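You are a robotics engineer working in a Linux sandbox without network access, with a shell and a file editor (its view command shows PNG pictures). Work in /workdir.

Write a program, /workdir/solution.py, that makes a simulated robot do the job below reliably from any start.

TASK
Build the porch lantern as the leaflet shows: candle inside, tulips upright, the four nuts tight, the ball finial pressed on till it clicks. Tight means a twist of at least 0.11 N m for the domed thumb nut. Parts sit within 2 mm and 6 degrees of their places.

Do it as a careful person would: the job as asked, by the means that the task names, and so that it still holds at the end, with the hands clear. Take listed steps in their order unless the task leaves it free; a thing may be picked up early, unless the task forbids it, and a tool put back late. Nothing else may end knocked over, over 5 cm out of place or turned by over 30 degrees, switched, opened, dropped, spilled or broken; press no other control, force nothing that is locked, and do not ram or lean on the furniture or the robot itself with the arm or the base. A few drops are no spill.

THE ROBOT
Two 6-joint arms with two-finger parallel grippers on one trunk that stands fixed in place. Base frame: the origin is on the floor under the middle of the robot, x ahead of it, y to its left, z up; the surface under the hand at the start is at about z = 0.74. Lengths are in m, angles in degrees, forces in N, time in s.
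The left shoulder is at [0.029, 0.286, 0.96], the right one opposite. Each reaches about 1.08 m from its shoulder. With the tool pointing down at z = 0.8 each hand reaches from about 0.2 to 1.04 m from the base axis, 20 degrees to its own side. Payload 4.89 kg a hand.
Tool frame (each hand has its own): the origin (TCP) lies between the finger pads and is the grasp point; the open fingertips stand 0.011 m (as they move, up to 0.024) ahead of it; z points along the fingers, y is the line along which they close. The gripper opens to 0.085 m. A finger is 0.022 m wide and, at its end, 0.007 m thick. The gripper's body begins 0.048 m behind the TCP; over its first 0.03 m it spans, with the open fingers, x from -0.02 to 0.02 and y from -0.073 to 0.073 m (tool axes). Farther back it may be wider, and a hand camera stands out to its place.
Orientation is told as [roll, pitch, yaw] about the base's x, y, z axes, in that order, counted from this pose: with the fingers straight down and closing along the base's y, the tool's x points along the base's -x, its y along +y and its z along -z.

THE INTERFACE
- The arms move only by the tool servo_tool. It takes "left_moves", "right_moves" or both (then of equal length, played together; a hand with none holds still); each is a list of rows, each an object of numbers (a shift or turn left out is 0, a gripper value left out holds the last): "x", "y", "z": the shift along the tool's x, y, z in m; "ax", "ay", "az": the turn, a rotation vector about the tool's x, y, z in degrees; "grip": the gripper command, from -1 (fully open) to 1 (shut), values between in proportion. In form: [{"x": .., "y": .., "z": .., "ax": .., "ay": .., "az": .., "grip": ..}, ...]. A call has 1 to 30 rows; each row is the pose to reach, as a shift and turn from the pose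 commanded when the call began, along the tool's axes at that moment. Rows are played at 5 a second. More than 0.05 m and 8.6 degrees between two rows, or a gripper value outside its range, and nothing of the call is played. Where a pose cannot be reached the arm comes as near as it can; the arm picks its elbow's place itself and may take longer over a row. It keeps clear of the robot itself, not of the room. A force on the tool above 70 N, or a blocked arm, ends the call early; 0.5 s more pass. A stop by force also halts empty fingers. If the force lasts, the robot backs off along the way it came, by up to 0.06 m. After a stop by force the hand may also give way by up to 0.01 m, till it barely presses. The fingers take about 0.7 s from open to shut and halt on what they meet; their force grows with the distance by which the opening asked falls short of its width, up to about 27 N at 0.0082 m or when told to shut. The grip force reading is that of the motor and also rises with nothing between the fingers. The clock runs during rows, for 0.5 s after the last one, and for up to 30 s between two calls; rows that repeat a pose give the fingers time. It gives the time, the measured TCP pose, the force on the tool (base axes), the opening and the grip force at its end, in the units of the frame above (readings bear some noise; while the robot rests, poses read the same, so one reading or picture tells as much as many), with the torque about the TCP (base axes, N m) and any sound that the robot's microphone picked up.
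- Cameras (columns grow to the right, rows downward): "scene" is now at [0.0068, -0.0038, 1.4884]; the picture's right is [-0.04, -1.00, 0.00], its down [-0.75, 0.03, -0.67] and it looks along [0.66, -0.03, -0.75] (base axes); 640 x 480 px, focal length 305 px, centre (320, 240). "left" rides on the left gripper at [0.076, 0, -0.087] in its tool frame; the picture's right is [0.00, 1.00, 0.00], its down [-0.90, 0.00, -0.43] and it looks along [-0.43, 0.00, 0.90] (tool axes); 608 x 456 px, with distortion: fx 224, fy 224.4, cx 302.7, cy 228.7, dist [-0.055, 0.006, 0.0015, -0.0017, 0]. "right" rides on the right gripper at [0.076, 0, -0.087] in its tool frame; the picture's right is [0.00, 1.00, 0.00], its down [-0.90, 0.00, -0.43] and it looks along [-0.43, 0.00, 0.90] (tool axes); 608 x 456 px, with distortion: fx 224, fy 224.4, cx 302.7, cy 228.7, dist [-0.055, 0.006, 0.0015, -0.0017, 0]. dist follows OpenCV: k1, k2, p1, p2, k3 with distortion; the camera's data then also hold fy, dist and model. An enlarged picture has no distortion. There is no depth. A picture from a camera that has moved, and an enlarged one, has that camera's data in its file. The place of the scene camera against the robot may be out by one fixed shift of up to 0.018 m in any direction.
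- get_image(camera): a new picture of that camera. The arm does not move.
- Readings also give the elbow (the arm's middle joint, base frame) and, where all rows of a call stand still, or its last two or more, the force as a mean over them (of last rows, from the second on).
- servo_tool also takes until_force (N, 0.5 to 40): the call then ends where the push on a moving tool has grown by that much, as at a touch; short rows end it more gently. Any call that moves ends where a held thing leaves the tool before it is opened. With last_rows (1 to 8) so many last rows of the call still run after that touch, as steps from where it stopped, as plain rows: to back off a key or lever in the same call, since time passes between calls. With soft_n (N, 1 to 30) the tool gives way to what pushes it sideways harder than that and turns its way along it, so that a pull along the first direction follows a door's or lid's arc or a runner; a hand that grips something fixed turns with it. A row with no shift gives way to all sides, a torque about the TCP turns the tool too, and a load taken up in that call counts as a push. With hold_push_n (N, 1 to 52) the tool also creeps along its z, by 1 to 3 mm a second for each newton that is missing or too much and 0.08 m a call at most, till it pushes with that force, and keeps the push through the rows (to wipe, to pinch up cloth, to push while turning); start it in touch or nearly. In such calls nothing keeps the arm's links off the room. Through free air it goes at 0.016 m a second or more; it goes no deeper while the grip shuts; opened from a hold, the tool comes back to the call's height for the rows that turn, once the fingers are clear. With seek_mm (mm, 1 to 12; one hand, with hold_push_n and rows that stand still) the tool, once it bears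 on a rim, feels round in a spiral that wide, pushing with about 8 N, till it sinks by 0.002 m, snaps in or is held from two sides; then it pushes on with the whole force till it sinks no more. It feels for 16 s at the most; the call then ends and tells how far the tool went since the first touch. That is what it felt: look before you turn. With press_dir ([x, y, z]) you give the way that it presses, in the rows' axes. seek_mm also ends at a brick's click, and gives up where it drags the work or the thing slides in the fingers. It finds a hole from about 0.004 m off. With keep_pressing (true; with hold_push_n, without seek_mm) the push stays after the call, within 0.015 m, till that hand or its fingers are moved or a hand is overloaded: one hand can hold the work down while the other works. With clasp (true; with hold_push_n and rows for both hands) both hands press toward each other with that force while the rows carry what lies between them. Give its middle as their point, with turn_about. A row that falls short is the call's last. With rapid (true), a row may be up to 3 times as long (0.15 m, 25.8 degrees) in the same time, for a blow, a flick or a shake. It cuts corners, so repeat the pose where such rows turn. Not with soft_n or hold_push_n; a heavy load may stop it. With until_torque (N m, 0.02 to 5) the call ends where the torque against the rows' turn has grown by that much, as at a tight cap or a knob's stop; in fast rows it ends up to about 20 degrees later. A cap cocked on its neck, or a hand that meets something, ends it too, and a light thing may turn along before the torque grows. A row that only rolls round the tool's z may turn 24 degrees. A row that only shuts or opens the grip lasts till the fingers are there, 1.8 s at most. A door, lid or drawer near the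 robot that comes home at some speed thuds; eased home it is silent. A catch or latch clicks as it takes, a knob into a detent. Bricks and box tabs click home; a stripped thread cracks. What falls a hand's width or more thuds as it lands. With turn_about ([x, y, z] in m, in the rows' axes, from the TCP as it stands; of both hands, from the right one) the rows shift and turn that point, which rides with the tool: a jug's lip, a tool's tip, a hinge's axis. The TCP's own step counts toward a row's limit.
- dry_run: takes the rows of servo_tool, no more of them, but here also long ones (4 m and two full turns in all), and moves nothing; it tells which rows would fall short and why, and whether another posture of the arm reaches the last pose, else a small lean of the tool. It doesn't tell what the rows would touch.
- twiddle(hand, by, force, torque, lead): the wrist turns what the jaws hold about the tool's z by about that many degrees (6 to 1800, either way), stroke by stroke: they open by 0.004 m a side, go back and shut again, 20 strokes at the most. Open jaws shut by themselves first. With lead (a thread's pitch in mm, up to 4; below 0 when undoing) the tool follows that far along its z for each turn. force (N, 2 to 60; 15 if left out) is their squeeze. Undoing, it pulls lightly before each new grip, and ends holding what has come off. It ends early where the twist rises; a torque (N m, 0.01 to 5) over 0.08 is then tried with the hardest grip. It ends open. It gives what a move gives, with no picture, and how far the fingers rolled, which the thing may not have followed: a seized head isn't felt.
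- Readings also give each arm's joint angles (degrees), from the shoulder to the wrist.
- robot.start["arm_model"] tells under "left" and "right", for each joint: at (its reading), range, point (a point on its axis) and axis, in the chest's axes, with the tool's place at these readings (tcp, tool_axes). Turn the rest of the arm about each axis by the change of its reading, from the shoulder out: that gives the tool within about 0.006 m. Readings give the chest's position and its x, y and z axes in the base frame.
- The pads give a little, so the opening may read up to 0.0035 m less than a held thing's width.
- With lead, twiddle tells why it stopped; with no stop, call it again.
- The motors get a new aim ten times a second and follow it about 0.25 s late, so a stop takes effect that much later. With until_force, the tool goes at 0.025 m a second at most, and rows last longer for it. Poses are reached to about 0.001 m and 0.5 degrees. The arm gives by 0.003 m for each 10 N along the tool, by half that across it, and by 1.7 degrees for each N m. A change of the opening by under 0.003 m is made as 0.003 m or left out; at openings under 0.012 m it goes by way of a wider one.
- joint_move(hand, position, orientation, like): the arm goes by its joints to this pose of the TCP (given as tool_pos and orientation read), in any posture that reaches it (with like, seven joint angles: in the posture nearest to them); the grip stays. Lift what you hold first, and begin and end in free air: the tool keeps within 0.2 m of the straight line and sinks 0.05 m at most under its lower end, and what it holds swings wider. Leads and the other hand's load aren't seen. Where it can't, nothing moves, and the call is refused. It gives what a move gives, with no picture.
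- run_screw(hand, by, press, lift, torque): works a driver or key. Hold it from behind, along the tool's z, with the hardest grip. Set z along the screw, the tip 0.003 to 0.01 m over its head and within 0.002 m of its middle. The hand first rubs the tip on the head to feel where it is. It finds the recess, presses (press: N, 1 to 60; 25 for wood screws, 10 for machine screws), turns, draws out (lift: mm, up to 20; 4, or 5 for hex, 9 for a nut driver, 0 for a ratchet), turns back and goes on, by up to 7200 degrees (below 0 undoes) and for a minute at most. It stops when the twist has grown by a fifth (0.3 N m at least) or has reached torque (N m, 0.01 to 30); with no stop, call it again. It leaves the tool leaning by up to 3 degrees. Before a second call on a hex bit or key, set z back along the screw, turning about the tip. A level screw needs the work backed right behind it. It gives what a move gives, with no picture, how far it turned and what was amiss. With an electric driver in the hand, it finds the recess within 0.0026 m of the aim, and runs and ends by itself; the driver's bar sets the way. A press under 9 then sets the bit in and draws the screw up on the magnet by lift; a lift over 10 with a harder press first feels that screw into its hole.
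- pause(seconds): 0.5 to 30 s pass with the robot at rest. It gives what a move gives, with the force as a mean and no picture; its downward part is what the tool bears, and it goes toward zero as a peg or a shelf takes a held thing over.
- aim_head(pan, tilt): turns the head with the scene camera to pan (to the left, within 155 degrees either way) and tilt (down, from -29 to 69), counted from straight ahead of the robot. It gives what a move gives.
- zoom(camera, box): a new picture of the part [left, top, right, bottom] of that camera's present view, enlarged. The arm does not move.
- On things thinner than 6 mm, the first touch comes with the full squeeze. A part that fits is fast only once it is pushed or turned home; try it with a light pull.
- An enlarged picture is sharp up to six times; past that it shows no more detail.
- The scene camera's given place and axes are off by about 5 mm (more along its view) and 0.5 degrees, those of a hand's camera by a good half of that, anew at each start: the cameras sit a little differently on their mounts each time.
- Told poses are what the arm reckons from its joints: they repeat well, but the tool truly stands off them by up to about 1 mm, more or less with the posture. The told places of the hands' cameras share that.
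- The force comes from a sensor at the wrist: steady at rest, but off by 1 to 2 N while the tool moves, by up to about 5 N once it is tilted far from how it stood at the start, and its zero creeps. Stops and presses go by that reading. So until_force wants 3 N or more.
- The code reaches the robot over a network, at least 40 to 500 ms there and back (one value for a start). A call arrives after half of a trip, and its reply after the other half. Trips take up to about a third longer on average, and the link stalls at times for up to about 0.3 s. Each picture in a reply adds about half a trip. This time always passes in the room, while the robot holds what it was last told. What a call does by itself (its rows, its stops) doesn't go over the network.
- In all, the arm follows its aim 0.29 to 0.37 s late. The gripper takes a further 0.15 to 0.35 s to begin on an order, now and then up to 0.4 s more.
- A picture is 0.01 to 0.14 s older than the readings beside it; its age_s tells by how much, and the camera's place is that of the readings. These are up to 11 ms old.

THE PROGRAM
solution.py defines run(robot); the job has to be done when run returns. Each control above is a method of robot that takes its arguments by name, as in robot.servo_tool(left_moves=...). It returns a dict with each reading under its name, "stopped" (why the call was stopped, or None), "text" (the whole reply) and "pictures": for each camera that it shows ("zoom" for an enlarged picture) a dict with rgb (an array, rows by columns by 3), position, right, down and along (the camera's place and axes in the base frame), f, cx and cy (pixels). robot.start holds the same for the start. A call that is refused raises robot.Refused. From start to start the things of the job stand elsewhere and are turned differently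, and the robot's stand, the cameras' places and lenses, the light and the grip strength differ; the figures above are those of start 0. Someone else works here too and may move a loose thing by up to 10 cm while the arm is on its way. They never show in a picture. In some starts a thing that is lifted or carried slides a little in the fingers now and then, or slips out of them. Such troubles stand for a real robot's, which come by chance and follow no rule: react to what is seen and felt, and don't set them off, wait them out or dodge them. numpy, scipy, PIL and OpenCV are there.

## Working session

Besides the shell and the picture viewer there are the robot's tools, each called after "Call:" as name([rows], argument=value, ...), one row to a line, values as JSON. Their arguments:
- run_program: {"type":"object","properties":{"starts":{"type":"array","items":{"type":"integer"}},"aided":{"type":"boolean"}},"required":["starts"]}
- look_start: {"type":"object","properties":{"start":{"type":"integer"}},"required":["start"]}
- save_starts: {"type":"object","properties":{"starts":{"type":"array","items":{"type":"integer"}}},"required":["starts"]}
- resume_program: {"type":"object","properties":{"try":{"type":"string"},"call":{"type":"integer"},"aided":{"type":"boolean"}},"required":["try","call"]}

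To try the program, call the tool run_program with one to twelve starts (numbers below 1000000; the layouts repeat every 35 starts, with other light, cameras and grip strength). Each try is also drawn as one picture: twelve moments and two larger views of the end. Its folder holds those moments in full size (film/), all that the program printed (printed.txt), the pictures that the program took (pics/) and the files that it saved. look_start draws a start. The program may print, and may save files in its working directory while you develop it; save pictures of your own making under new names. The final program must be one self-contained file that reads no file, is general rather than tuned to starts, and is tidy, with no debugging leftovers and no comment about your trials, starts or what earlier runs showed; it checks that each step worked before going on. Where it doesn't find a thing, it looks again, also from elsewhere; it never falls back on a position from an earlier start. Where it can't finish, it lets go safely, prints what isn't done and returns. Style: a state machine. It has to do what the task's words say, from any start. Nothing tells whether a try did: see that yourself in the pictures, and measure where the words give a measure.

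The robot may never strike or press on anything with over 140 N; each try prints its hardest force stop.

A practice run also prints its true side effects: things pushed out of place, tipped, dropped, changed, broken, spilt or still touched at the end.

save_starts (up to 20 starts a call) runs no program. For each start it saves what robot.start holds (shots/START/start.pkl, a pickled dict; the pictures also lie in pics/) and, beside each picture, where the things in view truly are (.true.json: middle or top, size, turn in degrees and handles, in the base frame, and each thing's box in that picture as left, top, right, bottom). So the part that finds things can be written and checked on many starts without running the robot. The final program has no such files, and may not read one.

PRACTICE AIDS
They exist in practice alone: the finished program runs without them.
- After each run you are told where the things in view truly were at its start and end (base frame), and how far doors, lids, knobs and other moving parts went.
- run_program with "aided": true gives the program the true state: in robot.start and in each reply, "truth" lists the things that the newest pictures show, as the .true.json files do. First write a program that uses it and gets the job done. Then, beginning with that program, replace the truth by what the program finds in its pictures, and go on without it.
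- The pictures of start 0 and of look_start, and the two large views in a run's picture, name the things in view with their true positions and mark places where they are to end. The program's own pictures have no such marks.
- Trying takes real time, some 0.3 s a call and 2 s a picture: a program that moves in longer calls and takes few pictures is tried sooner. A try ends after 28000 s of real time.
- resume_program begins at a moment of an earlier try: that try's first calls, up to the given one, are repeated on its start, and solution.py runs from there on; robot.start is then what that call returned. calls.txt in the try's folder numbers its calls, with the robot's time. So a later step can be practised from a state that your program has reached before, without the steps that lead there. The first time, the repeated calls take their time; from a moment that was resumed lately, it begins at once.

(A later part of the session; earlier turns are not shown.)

View /workdir/runs/024_start22/film.png

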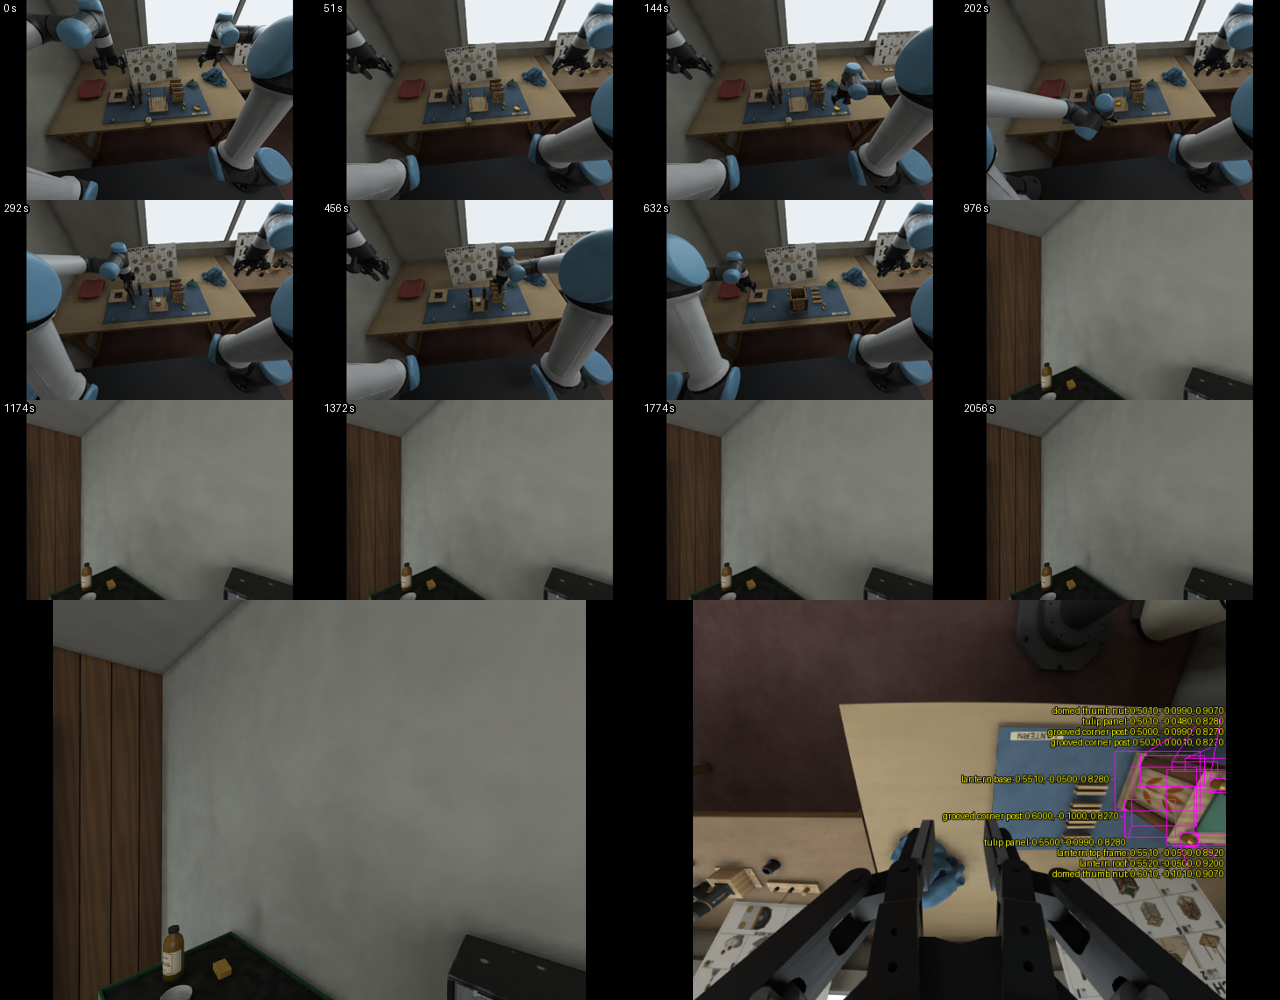

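```bash
cd /workdir && ls runs | tail -20; for r in 017 018 019 020; do for d in runs/${r}_*; do echo == $d; grep -hE "twiddle|REL|roll|torque" $d/log.txt | cut -c1-260 | head -70; done; done
```

```text
014_start13
014_start22
014_start4
015_start13
015_start22
015_start4
016_start13
016_start22
016_start4
017_start13
018_start13
019_start22
020_start22
021_start22
022_start22
023_start22
024_start13
024_start22
024_start4
024_start5
== runs/017_start13
== runs/018_start13
== runs/019_start22
  . twiddle 3.23 None
  . twiddle 1.03 None
  . twiddle 0.72 the twist at the wrist rose to the torque asked for
  . twiddle 3.54 None
  . twiddle 1.73 None
  . twiddle 1.62 the twist at the wrist rose to the torque asked for
  . twiddle 3.41 None
  . twiddle 3.11 None
  . twiddle 3.51 the twist at the wrist rose to the torque asked for
# tighten: the nut did not come tight: the twist at the wrist rose to the torque asked for
== runs/020_start22grep: runs/017_start13/log.txt: No such file or directory
grep: runs/018_start13/log.txt: No such file or directory
```

```bash
cd /workdir && cat dev/e9.py dev/e10.py | head -120; grep -n twiddle runs/024_start22/calls.txt | cut -c1-300 | head
```

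```text
def run(robot):
    job=revive(robot); arm=job.arm; slot=job.slot
    print(desc(arm.T), desc(job.held.T), desc(job.bench.base))
    for d in [(0,0)]+[(x,0) for x in (-2,-1.3,-0.7,0.7,1.3,2)]+[(0,y) for y in (-2,-1.3,-0.7,0.7,1.3,2)]:
        at=lambda h: shifted(job.over_seat(slot.entry+h),(*d,0))
        for k in range(4):
            arm.play([at(6),at(3),at(3)])
            if norm((arm.T-at(3))[:2,3])<0.35: break
        e0=(arm.T-at(3))[:3,3]
        stop=arm.play(arm.line(at(-8),1.0),until_force=4.0)
        print(d,k,e0,'stop' if stop else 'free',(arm.T-at(0))[:3,3],arm.force,arm.read('torque'))
        arm.go(shifted(arm.T,(at(8)[2,3]-arm.T[2,3])*Z),4)
        job.station.measure_held(arm)
def run(robot):
    job=revive(robot); st=job.station; rng=np.random.default_rng(0); out=[]
    for arm in st.arms:
        st.employ(arm)
        arm.go(shifted(arm.T,0*Z))
        st.travel(arm,pose((480,arm.sign*200,1080),upright(0)))
        n=0
        while n<450:
            p=np.array((rng.uniform(170,480),arm.sign*rng.uniform(-380,560),rng.uniform(770,1000)))
            a=rng.uniform(0,2*np.pi); lean=rng.choice((0,0,15,30,45,55))
            T=pose(p,turn((np.cos(a),np.sin(a),0),lean)@upright(rng.uniform(-180,180)))
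            s=arm.chain.solve(T)
            if s is None or not arm.chain.allows(s[0],2): continue
            mid=pose((480,p[1],p[2]+100),T[:3,:3])
            way=arm.crossing(arm.T,mid)
            if way is None: continue
            goals=way[::-4][::-1]+[T]
            rows=[]
            for G in goals:
                step=inverse(arm.T)@G
                rows.append(dict(zip(("x", "y", "z", "ax", "ay", "az"), map(float, np.r_[step[:3, 3] / 1000, rotvec(step[:3,:3])]))))
            try: r=arm.robot.dry_run(**{arm.side+'_moves':rows})['text']
            except robot.Refused as e: r='REF '+str(e)
            out.append((arm.side,goals,r,st.other(arm).T)); n+=1
    dump(out,'dry.pkl')
320:320 811.1 s twiddle
325:325 878.6 s twiddle
327:327 913.9 s twiddle
336:336 932.0 s twiddle
338:338 945.2 s twiddle
340:340 958.0 s twiddle
380:380 1110.0 s twiddle
382:382 1174.0 s twiddle
384:384 1209.7 s twiddle
393:393 1236.0 s twiddle
```

```bash
cd /workdir && for r in 020 021 022 023; do echo == $r; cut -c1-420 runs/${r}_start22/printed.txt | head -60; done; cat dev/e11.py
```

```text
== 020
Traceback (most recent call last):
  File "solution.py", line 2215, in run
    drive(robot,ckpt=CKPT,patch=patch)
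    ~~~~~^^^^^^^^^^^^^^^^^^^^^^^^^^^^^
  File "solution.py", line 2187, in drive
    dump((job,state.__name__,robot.n,_N[0]),f'ck{robot.n:04d}_{state.__name__}.pkl',False)
    ~~~~^^^^^^^^^^^^^^^^^^^^^^^^^^^^^^^^^^^^^^^^^^^^^^^^^^^^^^^^^^^^^^^^^^^^^^^^^^^^^^^^^^
  File "solution.py", line 2147, in dump
    with open(name,'wb') as f: _P(f).dump(o)
                               ~~~~~~~~~~^^^
AttributeError: Can't get local object 'run.<locals>.patch.<locals>.release'
== 021
the lantern is built
== 022
== 023
def run(robot):
    job=revive(robot)
    for a in job.station.arms: a.barred=[]; a.heard=''
    a=job.arm
    a.call('aim_head',pan=130,tilt=0); a.call('get_image',camera='scene'); a.call('zoom',camera='right',box=[0,0,100,75])
    def yaw(all=False):
        r=a.call('zoom',camera=a.side,box=[240,220,370,320])
        if all: note([(t['name'],t['centre']) for t in r['truth']])
        return [(t['name'][-4:],t['yaw'],t['centre']) for t in r['truth'] if ('nut' in t['name'] and t['centre'][2]>.85) or 'frame' in t['name']]
    yaw(True)
    def tw(by,torque,force=15):
        r=a.call("twiddle", hand=a.side, by=by, force=force, torque=torque, lead=.8)
        note('twiddle',torque,r['stopped'],r['fingers rolled'],r['strokes'],r['time'],yaw()); return r['stopped']
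    while not tw(1800,.07): pass
    for t in (.09,.11,.13,.16,.16,.18,.2,.2): tw(40,t)
    t0=a.read('torque'); a.shut_on(16.2); T=a.T; note(t0,a.read('torque'),a.read('grip_force'))
    for k in range(1,12):
        a.play([T@level(0,0,0,-4.0*k)]*3); note(-4*k,a.read('torque')-t0,a.force,a.opening,yaw())
    T=a.T
    for k in range(1,16):
        a.play([T@level(0,0,0,4.0*k)]*3); note(4*k,a.read('torque')-t0,a.force,a.opening,yaw())
    for t in (.16,.2,.24): tw(40,t)
```

```bash
cd /workdir && for r in 021 022 023; do echo == $r; grep -v verify runs/${r}_start22/log.txt | cut -c1-330 | head -60; done
```

```text
== 021
  . EXTRA get_image {'taken': ''}
  . [{'name': 'domed thumb nut', 'centre': [0.538, -0.245, 0.756], 'size': [0.016, 0.016, 0.021], 'yaw': -53.0, 'tilt': 90, 'foot_top_z': [0.746, 0.767]}, {'name': 'domed thumb nut', 'centre': [0.669, 0.018, 0.756], 'size': [0.016, 0.016, 0.021], 'yaw': 45.0, 'tilt': 90, 'foot_top_z': [0.746, 0.767]}, {'name': 'domed thumb nut',
  . 1 [-0.06  0.09  0.12] 0.8 14.7
  . 2 [ 0.02 -0.01  0.13] 2.1 14.7
  . 3 [-0.04 -0.01  0.12] 2.9 15.2
  . 4 [0.06 0.13 0.14] 4.1 15.2
  . 5 [0.05 0.   0.12] 4.9 15.2
  . 6 [ 0.12 -0.03  0.1 ] 6.2 15.2
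  . 7 [ 0.04 -0.06  0.17] 6.7 15.2
  . EXTRA get_image {'taken': ''}
  . [{'name': 'domed thumb nut', 'centre': [0.538, -0.245, 0.756], 'size': [0.016, 0.016, 0.021], 'yaw': -53.0, 'tilt': 90, 'foot_top_z': [0.746, 0.767]}, {'name': 'domed thumb nut', 'centre': [0.669, 0.018, 0.756], 'size': [0.016, 0.016, 0.021], 'yaw': 45.0, 'tilt': 90, 'foot_top_z': [0.746, 0.767]}, {'name': 'domed thumb nut',
 [367 t=1022 k113] choose nut left
 [367 t=1022 k113] locate roof right
  . measure roof [ 753.14 -362.16  749.03    8.87    7.1    50.79] 0.67 0.97 169
  . plan fit [  0.    0.   65.4 180.    0.  120. ] [ 766.   -362.34  813.15 -178.21  -11.21  170.06] 13.29
  . measure roof [ 753.19 -362.24  748.94    8.83    7.19   50.75] 0.66 0.97 356
 [373 t=1041 k115] grasp roof right
  . grasp 17.9 17.9 [-0.5  0.9  0.6] [-0.45  0.1   0.17 -0.01  0.19  0.1 ]
  . held  [ 0.07  0.28 -0.18  0.12  0.26  0.06] 0.73 0.97 133 0.73 0.73
 [379 t=1052 k116] carry roof right
 [380 t=1057 k116] align roof right
  . held  [ 0.1   0.16 -0.36  0.08 -0.07  0.01] 0.68 0.98 135 0.68 0.7
  . lantern [ 0.29 -0.13 -0.04 -0.    0.   -0.1 ] 0.88 0.98 337
  . align 1.18 0.52 46.11
 [383 t=1060 k119] insert roof right
  . lower True 1.41 [-0.8  0.6  1.1] [-0.01 -0.12  0.  ]
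 [384 t=1063 k119] release roof right
 [386 t=1067 k119] check roof right
  . lantern [ 0.01 -0.12 -0.01  0.    0.   -0.  ] 0.91 0.98 212
  . fitted roof [-0.22 -0.15  1.22  0.21  0.22 -0.17] 0.81 0.98 187 0.81 0.8
# fitted a roof
 [387 t=1067 k121] choose roof right
 [387 t=1067 k121] locate finial right
  . measure finial [ 512.37 -229.33  756.68    0.     83.5  -179.84] 0.76 1.0 70
  . plan stage [-16.18   0.    29.73 180.   -55.    -0.  ] [ 484.66 -229.41  776.11  180.     28.5  -179.84] -84.65
  . measure finial [ 512.46 -229.32  756.92    0.     83.51  179.71] 0.65 1.0 144
 [391 t=1080 k123] grasp finial right
  . grasp 20.5 20.6 [-0.9  0.5  0.9] [ 0.31 -0.34  0.69  0.06  0.21  0.21]
  . held  [-0.09 -0.3  -0.15 -0.02 -0.28 -0.02] 0.65 0.79 42 0.65 0.69
 [397 t=1090 k124] set_down finial right
  . held SLID [ 1.89  0.03 -3.23 -0.03  1.26 -0.05] 0.81 0.76 38 0.68 0.81
  . down stopped in row 4 (right hand): the force on the tool changed by as much as was asked; the commanded pose now lies on the row's line, as far along as the tool got 4.64 [-0.9  0.9  2.8]
 [403 t=1102 k125] choose finial right
 [403 t=1102 k125] locate finial right
  . measure finial [ 477.41 -306.23  748.53    0.01    0.    180.  ] 0.7 1.0 50
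  . plan fit [  0.    0.   33.7 180.    0.   -0. ] [ 477.41 -306.22  782.23 -179.99    0.    180.  ] 14.68
  . measure finial [ 477.45 -306.38  748.62    0.02   -0.02  180.  ] 0.66 1.0 122
 [407 t=1114 k127] grasp finial right
  . grasp 20.5 20.6 [-1.   0.2  0.7] [-0.24 -0.43 -0.28  0.28  0.08 -0.1 ]
  . held SLID [ 1.12 -0.32 -2.4   0.26  0.64  0.  ] 0.78 0.9 62 0.67 0.78
 [413 t=1125 k128] carry finial right
 [414 t=1130 k128] align finial right
  . held  [ 0.28  0.01  0.14  0.02 -0.43 -0.  ] 0.72 0.91 62 0.72 0.76
  . lantern [-0.05 -0.08 -0.06  0.02 -0.   -0.08] 0.75 0.43 511
  . align 0.5 0.71 28.45
 [418 t=1133 k131] insert finial right
  . lower True 9.87 [-0.4  0.4 -0.6] [-0.05 -0.05 -0.01]
 [419 t=1135 k131] missed finial right
 [420 t=1136 k131] align finial right
  . held  [ 0.02  0.05 -0.18  0.01 -0.02 -0.  ] 0.74 0.9 62 0.74 0.78
== 022
  . twiddle 0.12 None 1050.0 7 900.9 [('base', -180.0, 0.828), ('rame', -90.0, 0.892)]
  . twiddle 0.12 None 900.0 6 964.1 [('base', -180.0, 0.828), ('rame', -90.0, 0.892)]
  . twiddle 0.12 the twist at the wrist rose to the torque asked for 200.0 4 999.6 [('base', -180.0, 0.828), ('rame', -90.0, 0.892)]
  . twiddle 0.14 the twist at the wrist rose to the torque asked for 0.0 2 1012.0 [('base', -180.0, 0.828), ('rame', -90.0, 0.892)]
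  . twiddle 0.16 the twist at the wrist rose to the torque asked for 1.0 2 1024.8 [('base', -180.0, 0.828), ('rame', -90.0, 0.892)]
  . twiddle 0.16 the twist at the wrist rose to the torque asked for 0.0 2 1037.4 [('base', -180.0, 0.828), ('rame', -90.0, 0.892)]
  . twiddle 0.2 the twist at the wrist rose to the torque asked for 0.0 2 1050.0 [('base', -180.0, 0.828), ('rame', -90.0, 0.892)]
  . twiddle 0.24 None 90.0 2 1059.1 [('base', -180.0, 0.828), ('rame', -90.0, 0.892)]
  . -3 [-0.06 -0.07 -0.1 ] 3.0 [('base', -180.0, 0.828), ('rame', -90.0, 0.892)]
  . -6 [-0.08  0.   -0.13] 5.8 [('base', -180.0, 0.828), ('rame', -90.0, 0.892)]
  . -9 [-0.04 -0.03 -0.15] 9.2 [('base', -180.0, 0.828), ('rame', -90.0, 0.892)]
  . -12 [-0.07 -0.08 -0.13] 11.9 [('base', -180.0, 0.828), ('rame', -90.0, 0.892)]
  . -15 [ 0.04  0.02 -0.11] 15.1 [('base', -180.0, 0.828), ('rame', -90.0, 0.892)]
  . -18 [ 0.02  0.   -0.1 ] 18.2 [('base', -180.0, 0.828), ('rame', -90.0, 0.892)]
  . -21 [ 0.04 -0.04 -0.07] 20.6 [('base', -180.0, 0.828), ('rame', -90.0, 0.892)]
  . -24 [ 0.09 -0.08 -0.06] 24.3 [('base', -180.0, 0.828), ('rame', -90.0, 0.892)]
  . -27 [-0.04 -0.03 -0.06] 26.8 [('base', -180.0, 0.828), ('rame', -90.0, 0.892)]
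  . -30 [-0.05 -0.05 -0.07] 30.3 [('base', -180.0, 0.828), ('rame', -90.0, 0.892)]
  . -33 [ 0.13  0.   -0.03] 32.8 [('base', -180.0, 0.828), ('rame', -90.0, 0.892)]
  . 2 [ 0.05 -0.01  0.03] 1.8 [('base', -180.0, 0.828), ('rame', -90.0, 0.892)]
  . 4 [0.02 0.16 0.03] 3.8 [('base', -180.0, 0.828), ('rame', -90.0, 0.892)]
  . 6 [0.12 0.04 0.06] 6.0 [('base', -180.0, 0.828), ('rame', -90.0, 0.892)]
  . 8 [0.12 0.1  0.05] 8.1 [('base', -180.0, 0.828), ('rame', -90.0, 0.892)]
  . 10 [-0.01 -0.07  0.05] 10.2 [('base', -180.0, 0.828), ('rame', -90.0, 0.892)]
  . 12 [-0.03 -0.03  0.07] 11.8 [('base', 180.0, 0.828), ('rame', -90.0, 0.892)]
  . 14 [0.04 0.06 0.06] 14.0 [('base', 179.0, 0.828), ('rame', -90.0, 0.892)]
  . 16 [0.   0.   0.05] 15.9 [('base', 179.0, 0.828), ('rame', -90.0, 0.892)]
  . 18 [-0.01 -0.14  0.09] 18.3 [('base', 179.0, 0.828), ('rame', -90.0, 0.892)]
  . 20 [ 0.05 -0.05  0.07] 19.7 [('base', 179.0, 0.828), ('rame', -90.0, 0.892)]
  . 22 [-0.02  0.07  0.11] 22.1 [('base', 179.0, 0.828), ('rame', -90.0, 0.892)]
  . 24 [-0.08 -0.08 -0.01] 24.1 [('base', 178.0, 0.828), ('rame', -92.0, 0.892)]
  . 26 [-0.08  0.05  0.1 ] 25.9 [('base', 177.0, 0.828), ('rame', -93.0, 0.892)]
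  . 28 [-0.01 -0.12  0.1 ] 27.8 [('base', 177.0, 0.828), ('rame', -93.0, 0.892)]
  . 30 [-0.04  0.04  0.09] 30.1 [('base', 177.0, 0.828), ('rame', -93.0, 0.892)]
  . 32 [ 0.01 -0.02  0.11] 32.1 [('base', 177.0, 0.828), ('rame', -93.0, 0.892)]
  . 34 [-0.08 -0.05  0.1 ] 34.1 [('base', 177.0, 0.828), ('rame', -93.0, 0.892)]
  . 36 [-0.06  0.01  0.11] 36.0 [('base', 177.0, 0.828), ('rame', -93.0, 0.892)]
  . 38 [-0.12  0.01  0.1 ] 38.0 [('base', 177.0, 0.828), ('rame', -93.0, 0.892)]
  . 40 [-0.22 -0.1   0.07] 39.9 [('base', 177.0, 0.828), ('rame', -93.0, 0.892)]
  . 42 [-0.14 -0.11  0.09] 41.9 [('base', 176.0, 0.828), ('rame', -93.0, 0.892)]
  . twiddle 0.2 None 40.0 2 1125.8 [('base', 177.0, 0.828), ('rame', -93.0, 0.892)]
  . twiddle 0.3 None 40.0 1 1132.9 [('base', 175.0, 0.828), ('rame', -95.0, 0.892)]
  . twiddle 0.4 None 40.0 1 1145.9 [('base', 175.0, 0.828), ('rame', -95.0, 0.892)]
== 023
  . EXTRA get_image {'taken': ''}
  . [('lantern base', [0.554, -0.05, 0.828]), ('candle holder', [0.554, -0.05, 0.776]), ('battery candle', [0.554, -0.05, 0.801]), ('grooved corner post', [0.604, 0.0, 0.827]), ('tulip panel', [0.604, -0.051, 0.828]), ('grooved corner post', [0.504, 0.0, 0.827]), ('tulip panel', [0.554, 0.0, 0.828]), ('grooved corner post', [0.6
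  . twiddle 0.07 None 1050.0 7 904.5 [('rame', -90.0, [0.554, -0.051, 0.892]), (' nut', 22.0, [0.604, -0.1, 0.91])]
  . twiddle 0.07 None 900.0 6 967.2 [('rame', -90.0, [0.554, -0.051, 0.892]), (' nut', -157.0, [0.604, -0.101, 0.908])]
  . twiddle 0.07 the twist at the wrist rose to the torque asked for 200.0 4 1001.7 [('rame', -90.0, [0.554, -0.051, 0.892]), (' nut', -8.0, [0.604, -0.101, 0.907])]
  . twiddle 0.09 the twist at the wrist rose to the torque asked for 0.0 2 1014.1 [('rame', -90.0, [0.554, -0.051, 0.892]), (' nut', -11.0, [0.604, -0.101, 0.907])]
  . twiddle 0.11 the twist at the wrist rose to the torque asked for 0.0 2 1026.5 [('rame', -90.0, [0.554, -0.051, 0.892]), (' nut', -16.0, [0.604, -0.101, 0.907])]
  . twiddle 0.13 the twist at the wrist rose to the torque asked for 0.0 2 1039.2 [('rame', -90.0, [0.554, -0.051, 0.892]), (' nut', -21.0, [0.604, -0.101, 0.907])]
  . twiddle 0.16 the twist at the wrist rose to the torque asked for 0.0 2 1052.0 [('rame', -90.0, [0.554, -0.051, 0.892]), (' nut', -28.0, [0.604, -0.101, 0.907])]
  . twiddle 0.16 the twist at the wrist rose to the torque asked for 0.0 2 1064.4 [('rame', -90.0, [0.554, -0.051, 0.892]), (' nut', -30.0, [0.604, -0.101, 0.907])]
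  . twiddle 0.18 the twist at the wrist rose to the torque asked for 0.0 2 1077.0 [('rame', -90.0, [0.554, -0.051, 0.892]), (' nut', -30.0, [0.604, -0.101, 0.907])]
  . twiddle 0.2 None 40.0 1 1084.0 [('rame', -90.0, [0.555, -0.051, 0.892]), (' nut', -31.0, [0.604, -0.101, 0.907])]
  . twiddle 0.2 the twist at the wrist rose to the torque asked for 0.0 2 1096.7 [('rame', -90.0, [0.555, -0.051, 0.892]), (' nut', -31.0, [0.604, -0.101, 0.907])]
  . [ 0.08 -0.06 -0.01] [ 0.13 -0.06  0.03] 23.6
  . -4 [-0.1  -0.09 -0.09] [-1.1 -0.1 -0.7] 14.7 [('rame', -90.0, [0.555, -0.051, 0.892]), (' nut', -31.0, [0.604, -0.101, 0.907])]
  . -8 [-0.05 -0.07 -0.14] [-0.8 -0.4  0. ] 15.2 [('rame', -90.0, [0.554, -0.051, 0.892]), (' nut', -30.0, [0.604, -0.101, 0.907])]
  . -12 [-0.03 -0.17 -0.1 ] [-1.5 -0.5 -0.2] 15.2 [('rame', -90.0, [0.554, -0.051, 0.892]), (' nut', -27.0, [0.604, -0.101, 0.907])]
  . -16 [ 0.03 -0.01 -0.06] [-0.5 -0.9  0.1] 15.2 [('rame', -90.0, [0.554, -0.051, 0.892]), (' nut', -23.0, [0.604, -0.101, 0.907])]
  . -20 [-0.1   0.02 -0.06] [-0.5  0.   0. ] 15.2 [('rame', -90.0, [0.554, -0.051, 0.892]), (' nut', -18.0, [0.604, -0.101, 0.907])]
  . -24 [ 0.02 -0.07 -0.07] [-2.8 -3.6 -0.2] 15.2 [('rame', -90.0, [0.555, -0.051, 0.892]), (' nut', -15.0, [0.605, -0.101, 0.907])]
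  . -28 [ 0.   -0.08 -0.02] [ 0.7 -1.   1.8] 15.2 [('rame', -90.0, [0.555, -0.051, 0.892]), (' nut', -11.0, [0.605, -0.101, 0.907])]
  . -32 [-0.12 -0.11 -0.04] [1.6 1.3 3.1] 15.2 [('rame', -90.0, [0.555, -0.051, 0.892]), (' nut', -7.0, [0.605, -0.101, 0.907])]
  . -36 [ 0.09 -0.16 -0.04] [ 4.9 -0.7  3.2] 15.2 [('rame', -90.0, [0.554, -0.051, 0.892]), (' nut', -2.0, [0.604, -0.101, 0.908])]
  . -40 [ 0.01 -0.03 -0.05] [5.  0.3 4.7] 15.2 [('rame', -90.0, [0.554, -0.051, 0.892]), (' nut', 2.0, [0.604, -0.101, 0.908])]
  . -44 [-0.1  -0.12 -0.03] [ 3.4 -0.4  3.4] 15.2 [('rame', -90.0, [0.554, -0.051, 0.892]), (' nut', 6.0, [0.604, -0.101, 0.907])]
  . 4 [-0.09 -0.09  0.01] [ 3.5 -0.3  4.2] 14.7 [('rame', -90.0, [0.554, -0.051, 0.892]), (' nut', 4.0, [0.604, -0.101, 0.907])]
  . 8 [ 0.   -0.2   0.04] [ 3.3 -0.4  3.8] 14.7 [('rame', -90.0, [0.554, -0.051, 0.892]), (' nut', 1.0, [0.604, -0.101, 0.907])]
  . 12 [ 0.05 -0.07  0.04] [1.2 1.2 5.4] 14.7 [('rame', -90.0, [0.554, -0.051, 0.892]), (' nut', -3.0, [0.604, -0.101, 0.907])]
  . 16 [ 0.02 -0.19  0.05] [1.1 1.8 4.8] 14.7 [('rame', -90.0, [0.554, -0.051, 0.892]), (' nut', -7.0, [0.604, -0.101, 0.907])]
  . 20 [-0.01 -0.13  0.06] [1.3 0.9 2.3] 14.7 [('rame', -90.0, [0.554, -0.051, 0.892]), (' nut', -10.0, [0.604, -0.101, 0.907])]
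  . 24 [-0.12 -0.09  0.06] [-2.3  2.1  3.8] 14.7 [('rame', -90.0, [0.555, -0.051, 0.892]), (' nut', -14.0, [0.604, -0.102, 0.907])]
  . 28 [-0.01 -0.14  0.08] [-0.8 -0.4  2.7] 14.7 [('rame', -90.0, [0.555, -0.051, 0.892]), (' nut', -17.0, [0.604, -0.101, 0.907])]
  . 32 [-0.07 -0.04  0.09] [-3.   0.4  3.7] 14.7 [('rame', -90.0, [0.555, -0.051, 0.892]), (' nut', -20.0, [0.605, -0.101, 0.907])]
  . 36 [0.05 0.   0.11] [-3.1 -2.2  0.8] 15.2 [('rame', -90.0, [0.555, -0.051, 0.892]), (' nut', -24.0, [0.604, -0.101, 0.907])]
  . 40 [-0.01 -0.08  0.15] [-3.1 -2.4  0.4] 15.2 [('rame', -91.0, [0.555, -0.051, 0.892]), (' nut', -27.0, [0.604, -0.101, 0.907])]
  . 44 [-0.07 -0.02  0.15] [-3.4 -2.7  0.2] 15.2 [('rame', -91.0, [0.555, -0.051, 0.892]), (' nut', -29.0, [0.604, -0.101, 0.907])]
  . 48 [0.   0.05 0.12] [-2.9 -0.1  0.2] 15.6 [('rame', -90.0, [0.556, -0.051, 0.892]), (' nut', -30.0, [0.605, -0.101, 0.907])]
  . 52 [-0.09 -0.12  0.04] [-1.9  0.4 -2.2] 15.6 [('rame', -91.0, [0.556, -0.05, 0.892]), (' nut', -31.0, [0.604, -0.101, 0.908])]
  . 56 [-0.03 -0.12  0.11] [-1.8 -1.1 -1. ] 16.1 [('rame', -92.0, [0.556, -0.05, 0.892]), (' nut', -32.0, [0.604, -0.101, 0.908])]
  . 60 [-0.07 -0.11  0.07] [-0.9 -2.  -0.4] 16.1 [('rame', -92.0, [0.556, -0.05, 0.892]), (' nut', -32.0, [0.604, -0.102, 0.908])]
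  . twiddle 0.16 the twist at the wrist rose to the torque asked for 20.0 2 1154.6 [('rame', -93.0, [0.555, -0.052, 0.892]), (' nut', -34.0, [0.601, -0.105, 0.907])]
  . twiddle 0.2 the twist at the wrist rose to the torque asked for 0.0 2 1167.3 [('rame', -94.0, [0.554, -0.052, 0.892]), (' nut', -35.0, [0.601, -0.105, 0.907])]
  . twiddle 0.24 None 40.0 2 1181.8 [('rame', -94.0, [0.554, -0.053, 0.892]), (' nut', -36.0, [0.6, -0.106, 0.907])]
```

```bash
cd /workdir && grep -hE "\. grasp" runs/024_start{4,13,5}/log.txt | awk '{print $3}' | tr '\n' ' '; echo; grep -v verify runs/024_start4/log.txt | awk '/choose frame|choose nut/{f=1} f' | cut -c1-220 | head -130
```

```text
20.6 21.0 21.0 20.6 20.9 21.3 18.3 18.4 18.3 19.1 20.6 21.1 21.0 21.0 20.2 25.8 26.3 26.3 26.4 25.5 25.9 23.2 23.5 23.5 22.8 25.8 25.7 25.5 25.9 25.4 26.0 25.9 25.7 23.7 23.2 
 [289 t=656 k94] choose frame left
 [289 t=656 k94] locate nut left
  . measure nut [429.41 194.59 757.1  180.    90.   -70.23] 0.86 1.0 72
  . plan stage [-19.24   0.    24.03 180.   -55.    -0.  ] [421.28 217.2  776.34 180.    35.   109.77] -84.91
  . measure nut [429.56 194.66 756.78  -0.    89.99 109.97] 0.85 1.0 163
 [294 t=670 k96] grasp nut left
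  . grasp 21.1 14.9 16.2 [-0.6  0.9 -0.2] [ 0.26 -0.28  0.45  0.15  0.09  0.22]
  . held  [ 0.16 -0.45  0.03 -0.02  0.09 -0.03] 0.87 0.81 46 0.87 0.87
 [302 t=684 k97] set_down nut left
  . held  [ 0.02 -0.02 -0.02 -0.05  0.07 -0.06] 0.84 0.79 46 0.84 0.84
  . down stopped in row 9 (left hand): the force on the tool changed by as much as was asked; the commanded pose now lies on the row's line, as far along as the tool got 0.96 [-2.  -1.6  0.9]
 [308 t=698 k98] choose nut left
 [308 t=698 k98] locate nut left
  . measure nut [369.73 157.78 749.01  -0.01  -0.   180.  ] 0.74 0.97 85
  . plan fit [  0.     0.    27.44 180.     0.   -15.  ] [369.73 157.78 776.45 179.99  -0.   165.  ] 13.94
  . measure nut [369.55 157.4  750.48  -0.22   0.41 179.99] 0.7 0.98 177
 [312 t=711 k100] grasp nut left
  . grasp 21.0 15.6 16.2 [-0.9  1.3  0.7] [ 0.    0.21  0.02 -0.38  0.04  0.2 ]
  . held  [ 0.4   0.33  0.35 -0.02 -0.18 -0.  ] 0.8 0.94 50 0.8 0.83
 [318 t=722 k101] carry nut left
 [319 t=727 k101] align nut left
  . held  [ 0.09  0.01  0.11  0.01 -0.3  -0.  ] 0.82 0.94 49 0.82 0.83
  . lantern [-0.48 -0.44  0.08  0.01 -0.01  0.19] 0.75 0.8 386
  . align 1.9 0.34 28.61
 [324 t=732 k104] insert nut left
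  . lower True 5.71 [-0.5  0.4  0.6] [-0.13 -0.08  0.03]
 [325 t=735 k104] run_down nut left
  . EXTRA get_image {'taken': ''}
  . twiddle 1800 0.13 1050.0 7 None []
  . twiddle 1800 0.13 900.0 6 None []
  . twiddle 1800 0.13 203.0 4 the twist at the wrist rose to the torque asked for []
 [334 t=900 k104] release nut left
 [336 t=904 k104] check nut left
  . lantern [ 2.5  -0.88  0.    0.   -0.01 -0.74] 0.77 0.82 354
  . fitted nut [ 0.48 -0.08  0.22  0.41  0.3   0.  ] 0.8 0.98 92 0.8 0.81
 [337 t=904 k106] tighten nut left
  . lantern [-0.34  0.3  -0.01  0.    0.01  0.09] 0.65 0.79 396
  . twiddle 25 0.2 8.0 2 the twist at the wrist rose to the torque asked for []
  . twiddle 25 0.2 0.0 2 the twist at the wrist rose to the torque asked for []
  . twiddle 15 0.13 0.0 2 the twist at the wrist rose to the torque asked for []
 [347 t=951 k107] release nut left
 [349 t=954 k107] check nut left
  . lantern [ 0.97 -0.64 -0.08  0.   -0.   -0.3 ] 0.73 0.78 363
  . fitted nut [ 0.34 -0.08  0.04 -0.16  0.08 -0.  ] 0.78 1.0 75 0.78 0.8
# fitted a nut
 [350 t=954 k109] choose nut left
 [350 t=954 k109] locate nut left
  . measure nut [ 397.85  289.08  757.1  -180.     89.99    7.67] 0.88 1.0 73
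  . plan stage [-17.44   0.    10.   180.   -90.     0.  ] [ 387.94  287.74  774.54 -180.      0.01 -172.33] -102.07
  . measure nut [ 397.74  288.97  757.05    0.     90.   -171.73] 0.79 1.0 161
 [354 t=965 k111] grasp nut left
  . grasp 21.0 14.9 16.2 [-0.2 -0.3  0.7] [ 0.13  0.09  0.29  0.3   0.2  -0.23]
  . held  [-0.38 -0.19 -0.01 -0.    0.39 -0.07] 0.81 0.82 42 0.81 0.87
 [360 t=976 k112] set_down nut left
  . held  [-0.18  0.    0.07 -0.    0.4  -0.06] 0.82 0.87 42 0.82 0.87
  . down stopped in row 11 (left hand): the force on the tool changed by as much as was asked; the commanded pose now lies on the row's line, as far along as the tool got -0.42 [-0.3  0.5  0.7]
 [366 t=989 k113] choose nut left
 [366 t=989 k113] locate nut left
  . measure nut [389.46 301.38 757.1  180.    90.    59.99] 0.89 1.0 71
  . plan stage [-19.24   0.    24.03 180.   -55.    -0.  ] [ 377.44  280.57  776.34 -180.     35.   -120.01] -84.27
# locate: no clear way for the left arm
 [368 t=994 k114] recover nut left
 [370 t=999 k114] choose nut 
 [370 t=999 k114] locate nut right
  . measure nut [ 389.65  301.47  757.1    -0.     90.   -118.9 ] 0.82 1.0 73
  . plan stage [-19.24   0.    24.03 180.   -55.    -0.  ] [ 378.04  280.43  776.34  180.     35.   -118.9 ] -99.01
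  . measure nut [ 389.87  301.34  756.9     0.     89.99 -119.45] 0.79 1.0 163
 [377 t=1020 k116] grasp nut right
  . grasp 20.2 14.9 16.2 [ 2.7  1.9 -0.4] [ 0.51  0.36  0.55  0.2  -0.21  0.29]
  . held  [ 0.02  0.45 -0.05 -0.02  0.12 -0.02] 0.85 0.86 53 0.85 0.86
 [383 t=1031 k117] set_down nut right
# set_down: servo_tool was refused: row 9 steps farther than a row can; nothing moved
 [384 t=1031 k117] recover nut right
 [384 t=1031 k117] retry nut right
 [385 t=1037 k117] set_down nut right
# set_down: servo_tool was refused: row 7 steps farther than a row can; nothing moved
 [386 t=1037 k117] recover nut right
 [386 t=1037 k117] retry nut right
 [387 t=1039 k117] set_down nut right
# set_down: servo_tool was refused: row 7 steps farther than a row can; nothing moved
 [388 t=1039 k117] recover nut right
 [388 t=1039 k117] retry nut right
 [389 t=1041 k117] set_down nut right
# set_down: servo_tool was refused: row 7 steps farther than a row can; nothing moved
 [390 t=1041 k117] recover nut right
 [390 t=1041 k117] retry nut right
 [391 t=1043 k117] set_down nut right
# set_down: servo_tool was refused: row 7 steps farther than a row can; nothing moved
 [392 t=1043 k117] recover nut right
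 [392 t=1043 k117] retry nut right
 [393 t=1045 k117] set_down nut right
# set_down: servo_tool was refused: row 7 steps farther than a row can; nothing moved
 [394 t=1045 k117] recover nut right
 [394 t=1045 k117] retry nut right
 [395 t=1046 k117] set_down nut right
# set_down: servo_tool was refused: row 7 steps farther than a row can; nothing moved
 [396 t=1046 k117] recover nut right
 [396 t=1046 k117] retry nut right
 [397 t=1048 k117] set_down nut right
# set_down: servo_tool was refused: row 7 steps farther than a row can; nothing moved
 [398 t=1048 k117] recover nut right
 [398 t=1048 k117] retry nut right
 [399 t=1049 k117] set_down nut right
# set_down: no clear way for the right arm
 [399 t=1049 k117] recover nut right
 [399 t=1049 k117] retry nut right
 [400 t=1051 k117] set_down nut right
  . held  [ 0.02  0.05 -0.04  0.01  0.14  0.01] 0.89 0.86 54 0.89 0.88
  . down stopped in row 10 (right hand): the force on the tool changed by as much as was asked; the commanded pose now lies on the row's line, as far along as the tool got 1.35 [2.2 2.3 0.7]
 [407 t=1069 k118] choose nut right
 [407 t=1069 k118] finish nut right
 [409 t=1080 k118] report nut right
# not done: nut, nut, nut, roof, finial
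```

```bash
cd /workdir && grep -v verify runs/024_start13/log.txt | grep -nE "^#|twiddle|CUT|SHORT" | cut -c1-200 | tail -50;  grep -v verify runs/024_start13/log.txt | awk '/choose frame|choose nut/{f=1} f' | cut -c1-200 | head -150
```

```text
7:# found a panel at [ 366.9 -209.3  806.7], tilt 0, merit 0.77
8:# found a panel at [ 501.6 -211.   806.7], tilt 0, merit 0.73
9:# found a post at [475.6  69.2 808.5], tilt 0, merit 0.81
10:# found a post at [395.7  70.2 808.5], tilt 0, merit 0.79
11:# found a post at [396.7 130.  808.5], tilt 0, merit 0.77
12:# found a post at [476.5 129.1 808.5], tilt 0, merit 0.75
13:# found a roof at [ 533.  -423.9  779.7], tilt 0, merit 0.79
14:# found a candle at [ 277.9 -267.4  779.8], tilt 0, merit 0.74
15:# found a holder at [ 401.3 -432.3  758.5], tilt 27, merit 0.77
16:# found a finial at [ 273.1 -132.8  758.7], tilt 83, merit 0.68
17:# found a nut at [224.3 -15.  748.8], tilt 90, merit 0.89
18:# found a nut at [246.  203.  756.8], tilt 90, merit 0.86
19:# found a nut at [344.3 185.6 756.8], tilt 90, merit 0.76
20:# found a nut at [282.1  38.  756.8], tilt 90, merit 0.75
43:# fitted a holder
46:# locate: servo_tool was refused: row 12 steps farther than a row can; nothing moved
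71:# fitted a candle
92:# fitted a post
113:# fitted a post
134:# fitted a post
155:# fitted a post
176:# fitted a panel
197:# fitted a panel
218:# fitted a panel
239:# fitted a panel
260:# fitted a frame
270:# set_down: the right arm stopped in row 16 (right hand): the held thing left the tool; the commanded pose is now the measured one
274:# found a nut at [339.  152.1 756.8], tilt 90, merit 0.82
284:# set_down: the right arm stopped in row 6 (right hand): the held thing left the tool; the commanded pose is now the measured one
289:# found a nut at [ 315.  -232.1  756.8], tilt 90, merit 0.82
305:# locate: no clear way for the left arm
325:  . twiddle 1800 0.13 1060.0 7 None ['REL 133 base -115.0']
326:  . twiddle 1800 0.13 900.0 6 None ['REL -47 base -115.0']
327:  . twiddle 1800 0.13 201.0 4 the twist at the wrist rose to the torque asked for ['REL 92 base -115.0']
334:  . twiddle 25 0.2 7.0 2 the twist at the wrist rose to the torque asked for ['REL 90 base -115.0']
335:  . twiddle 25 0.2 0.0 2 the twist at the wrist rose to the torque asked for ['REL 89 base -115.0']
336:  . twiddle 15 0.13 0.0 2 the twist at the wrist rose to the torque asked for ['REL 89 base -115.0']
341:# fitted a nut
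358:# locate: the nut is not where it was
363:# found a nut at [320.1  12.  756.8], tilt 90, merit 0.77
379:# locate: no clear way for the left arm
381:# recover: no clear way for the left arm
396:# locate: no clear way for the left arm
398:# recover: no clear way for the left arm
402:# locate: no clear way for the left arm
404:# recover: no clear way for the left arm
408:# locate: no clear way for the left arm
410:# recover: no clear way for the left arm
414:# finish: no clear way for the left arm
416:# not done: nut, nut, nut, roof, finial
 [288 t=663 k95] choose frame left
 [288 t=663 k95] locate nut right
  . measure nut [334.9  190.81 756.78  -0.    89.99 -29.73] 0.87 0.98 85
  . plan stage [-19.24   0.    24.03 180.   -55.    -0.  ] [355.76 178.9  776.02 180.    34.99 -29.73] -97.33
  . measure nut [334.97 190.73 756.58  -0.    89.99 -30.08] 0.82 0.99 177
 [296 t=691 k97] grasp nut right
  . grasp 25.7 14.8 16.2 [-1.2  0.8  1. ] [-0.37  0.15  0.65 -0.02 -0.21  0.26]
  . held  [0.23 0.22 0.01 0.01 0.18 0.02] 0.89 0.94 55 0.89 0.9
 [303 t=704 k98] set_down nut right
# set_down: the right arm stopped in row 16 (right hand): the held thing left the tool; the commanded pose is now the measured one
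 [304 t=708 k98] recover nut right
 [306 t=712 k98] choose nut 
 [306 t=712 k98] hunt nut 
# found a nut at [339.  152.1 756.8], tilt 90, merit 0.82
 [311 t=726 k98] choose nut 
 [311 t=726 k98] locate nut right
  . measure nut [344.2  142.9  756.79  -0.    90.   117.4 ] 0.91 1.0 71
  . plan stage [-19.64   0.    22.19 180.   -62.    -0.  ] [333.99 162.6  776.43 180.    28.   117.4 ] -93.09
  . measure nut [344.25 143.03 756.47   0.    89.99 117.53] 0.85 1.0 161
 [316 t=753 k100] grasp nut right
  . grasp 25.5 14.8 16.2 [ 0.8  0.3 -0.2] [-0.01 -0.93 -0.32  0.06 -0.41  0.11]
  . held  [ 0.11 -0.89  0.    0.01  0.33  0.02] 0.88 0.92 52 0.88 0.89
 [322 t=764 k101] set_down nut right
# set_down: the right arm stopped in row 6 (right hand): the held thing left the tool; the commanded pose is now the measured one
 [324 t=774 k101] recover nut right
 [324 t=774 k101] choose nut 
 [324 t=774 k101] hunt nut 
  . lantern [-0.45 -0.09  0.02 -0.    0.   -0.17] 0.8 0.82 246
# found a nut at [ 315.  -232.1  756.8], tilt 90, merit 0.82
 [328 t=783 k103] choose nut 
 [328 t=783 k103] locate nut right
  . measure nut [ 321.91 -239.91  756.78  180.     90.    -47.58] 0.91 1.0 71
  . plan stage [-19.23   0.    24.03 180.   -55.    -0.  ] [ 305.7  -222.17  776.01  180.     35.    132.42] -83.85
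  . measure nut [ 322.11 -239.73  756.46    0.     89.99  132.44] 0.85 1.0 163
 [334 t=807 k105] grasp nut right
  . grasp 25.9 14.8 16.2 [ 0.1  0.5 -1.6] [-0.12  0.3   0.56  0.31 -0.31 -0.13]
  . held  [ 0.1   0.19  0.04 -0.03  0.12 -0.04] 0.91 0.91 55 0.91 0.92
 [340 t=818 k106] set_down nut right
  . held  [-0.04  0.   -0.09 -0.01  0.17 -0.02] 0.89 0.83 55 0.89 0.88
  . down stopped in row 9 (right hand): the force on the tool changed by as much as was asked; the commanded pose now lies on the row's line, as far along as the tool got 1.11 [-0.9  1.6  3.2]
 [346 t=834 k107] choose nut right
 [346 t=834 k107] locate nut left
  . measure nut [ 274.09 -226.12  748.68   -0.      0.    179.93] 0.72 0.94 86
  . plan fit [  0.     0.    27.44 180.     0.   -60.  ] [ 274.09 -226.12  776.12  180.     -0.    119.93] 9.43
# locate: no clear way for the left arm
 [352 t=853 k108] recover nut left
  . lantern [ 0.09  0.03  0.02 -0.    0.   -0.01] 0.79 0.82 216
 [356 t=868 k109] choose nut 
 [356 t=868 k109] locate nut left
  . measure nut [ 274.08 -226.29  748.68   -0.01    0.    179.93] 0.73 0.95 86
  . plan fit [   0.      0.     27.44 -180.      0.    -90.  ] [ 274.08 -226.29  776.12  180.     -0.01   89.93] 9.18
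  . measure nut [ 274.23 -227.19  748.7     0.01   -0.    179.93] 0.84 0.99 92
 [363 t=892 k111] grasp nut left
  . grasp 25.4 14.8 16.2 [ 0.5 -0.1  0.8] [-0.11 -0.03 -0.16  0.4   0.01  0.13]
  . held  [-0.1  -0.02 -0.07  0.01 -0.29  0.  ] 0.8 0.96 47 0.8 0.81
 [369 t=902 k112] carry nut left
 [371 t=909 k112] align nut left
  . held  [ 1.15 -0.02  0.63  0.01 -0.06  0.  ] 0.73 0.96 47 0.73 0.78
  . lantern [ 0.53 -0.18 -0.13  0.   -0.01  0.12] 0.74 0.79 377
  . align 1.42 0.21 27.35
 [378 t=917 k115] insert nut left
  . lower True 6.06 [ 1.  -0.2  1.5] [0.03 0.1  0.02]
 [379 t=920 k115] run_down nut left
  . EXTRA get_image {'taken': ''}
  . twiddle 1800 0.13 1060.0 7 None ['REL 133 base -115.0']
  . twiddle 1800 0.13 900.0 6 None ['REL -47 base -115.0']
  . twiddle 1800 0.13 201.0 4 the twist at the wrist rose to the torque asked for ['REL 92 base -115.0']
 [388 t=1088 k115] release nut left
 [390 t=1092 k115] check nut left
  . lantern [ 1.77 -2.61 -0.    0.   -0.   -0.51] 0.78 0.83 363
  . fitted nut [ 0.55 -0.14  0.24  0.38  0.23  0.  ] 0.8 0.99 93 0.8 0.79
 [391 t=1092 k117] tighten nut left
  . lantern [ 0.13 -0.07 -0.   -0.01  0.    0.05] 0.68 0.93 400
  . twiddle 25 0.2 7.0 2 the twist at the wrist rose to the torque asked for ['REL 90 base -115.0']
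  . twiddle 25 0.2 0.0 2 the twist at the wrist rose to the torque asked for ['REL 89 base -115.0']
  . twiddle 15 0.13 0.0 2 the twist at the wrist rose to the torque asked for ['REL 89 base -115.0']
 [401 t=1139 k118] release nut left
 [403 t=1142 k118] check nut left
  . lantern [ 0.49 -0.08 -0.05 -0.   -0.01  0.33] 0.72 0.91 366
  . fitted nut [ 0.72 -0.23  0.13  0.03 -0.4   0.  ] 0.83 1.0 92 0.83 0.83
# fitted a nut
 [404 t=1142 k120] choose nut left
 [404 t=1142 k120] locate nut left
  . measure nut [272.21  41.2  756.76   0.    89.98 -18.06] 0.85 1.0 79
  . plan stage [-17.44   0.    10.    -0.    90.     0.  ] [281.71  38.1  774.21 180.     0.02 161.94] -103.23
  . measure nut [272.18  41.22 756.7    0.    89.98 -18.  ] 0.84 1.0 165
 [408 t=1154 k122] grasp nut left
  . grasp 26.0 14.8 16.2 [ 0.1 -0.2  2. ] [ 0.23 -0.22  0.55  0.    0.12  0.2 ]
  . held SLID [-0.32 -0.06  1.38 -0.   -1.85 -0.06] 0.87 0.95 38 0.8 0.87
 [414 t=1166 k123] set_down nut left
  . held  [ 0.03  0.01 -0.03 -0.    0.01  0.03] 0.8 0.94 39 0.8 0.81
  . down stopped in row 12 (left hand): the force on the tool changed by as much as was asked; the commanded pose now lies on the row's line, as far along as the tool got -1.15 [ 0.8 -0.2  2.1]
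 [420 t=1180 k124] choose nut left
 [420 t=1180 k124] locate nut left
  . measure nut [ 298.39   68.37  756.78   -0.     90.   -120.07] 0.87 1.0 76
  . plan stage [-19.23   0.    24.03 180.   -55.    -0.  ] [ 286.35   47.57  776.02 -180.     35.   -120.07] -85.73
  . measure nut [297.95  67.53 756.4  180.    87.83  61.84] -0.09 0.0 90
# locate: the nut is not where it was
 [424 t=1194 k126] recover nut left
 [425 t=1198 k126] choose nut 
 [425 t=1198 k126] hunt nut 
  . lantern [ 0.08  0.32 -0.01 -0.01  0.    0.09] 0.73 0.74 304
# found a nut at [320.1  12.  756.8], tilt 90, merit 0.77
 [427 t=1204 k127] choose nut 
 [427 t=1204 k127] locate nut left
  . measure nut [223.15 -25.52 748.76   0.    89.99  86.27] 0.75 1.0 84
  . plan stage [-19.52  -7.1   10.3   90.01  -0.   110.  ] [230.91 -15.71 768.28 180.   -20.   176.27] -114.65
  . measure nut [223.3  -25.72 748.68   0.    90.    86.44] 0.73 1.0 150
 [432 t=1218 k129] grasp nut left
  . grasp 25.9 20.9 20.6 [ 0.  -0.5  1.2] [ 0.12  0.18 -0.48  0.06  0.   -0.15]
  . held  [ 0.21  0.36  0.08 -0.09 -0.    0.01] 0.86 1.0 48 0.86 0.87
 [438 t=1229 k130] set_down nut left
  . held  [-0.06 -0.    0.01  0.02 -0.   -0.14] 0.91 1.0 48 0.91 0.91
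  . down stopped in row 8 (left hand): the force on the tool changed by as much as was asked; the commanded pose now lies on the row's line, as far along as the tool got 0.86 [-0.1 -0.8  1.2]
 [444 t=1240 k131] choose nut left
 [444 t=1240 k131] locate nut left
  . measure nut [272.76  94.47 756.77  -0.    89.99  59.81] 0.81 0.98 85
  . plan stage [-19.24   0.    24.03 180.   -55.    -0.  ] [284.85 115.24 776.02 180.    34.99  59.81] -84.94
# locate: no clear way for the left arm
 [447 t=1248 k132] recover nut left
# recover: no clear way for the left arm
 [447 t=1248 k132] recover nut 
 [447 t=1248 k132] choose nut 
 [447 t=1248 k132] locate nut left
  . measure nut [272.58  94.35 756.77  -0.    89.99  59.87] 0.79 0.98 85
  . plan stage [-17.44   0.    10.   180.   -90.     0.  ] [277.59 103.   774.21 180.    -0.01  59.87] -103.01
  . measure nut [272.7   94.43 756.58  -0.    89.98  59.88] 0.77 0.99 173
 [452 t=1260 k134] grasp nut left
  . grasp 25.7 14.8 16.2 [ 0.7 -0.4  1.8] [-0.35 -0.04 -0.18 -0.2   0.08 -0.12]
  . held  [-0.2   0.15  0.07 -0.    0.46  0.04] 0.81 0.97 43 0.81 0.86
 [458 t=1271 k135] set_down nut left
  . held  [-0.12  0.01  0.09 -0.    0.32  0.02] 0.84 0.96 43 0.84 0.86
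  . down stopped in row 10 (left hand): the force on the tool changed by as much as was asked; the commanded pose now lies on the row's line, as far along as the tool got -0.29 [ 0.4 -0.6  1.3]
 [464 t=1283 k136] choose nut left
 [464 t=1283 k136] locate nut right
# locate: no clear way for the left arm
 [464 t=1283 k136] recover nut right
# recover: no clear way for the left arm
 [464 t=1283 k136] recover nut 
 [464 t=1283 k136] choose nut 
 [464 t=1283 k136] locate nut right
# locate: no clear way for the left arm
 [464 t=1283 k136] recover nut right
# recover: no clear way for the left arm
 [464 t=1283 k136] recover nut 
 [464 t=1283 k136] choose nut 
 [464 t=1283 k136] locate nut right
# locate: no clear way for the left arm
 [464 t=1283 k136] recover nut right
# recover: no clear way for the left arm
```

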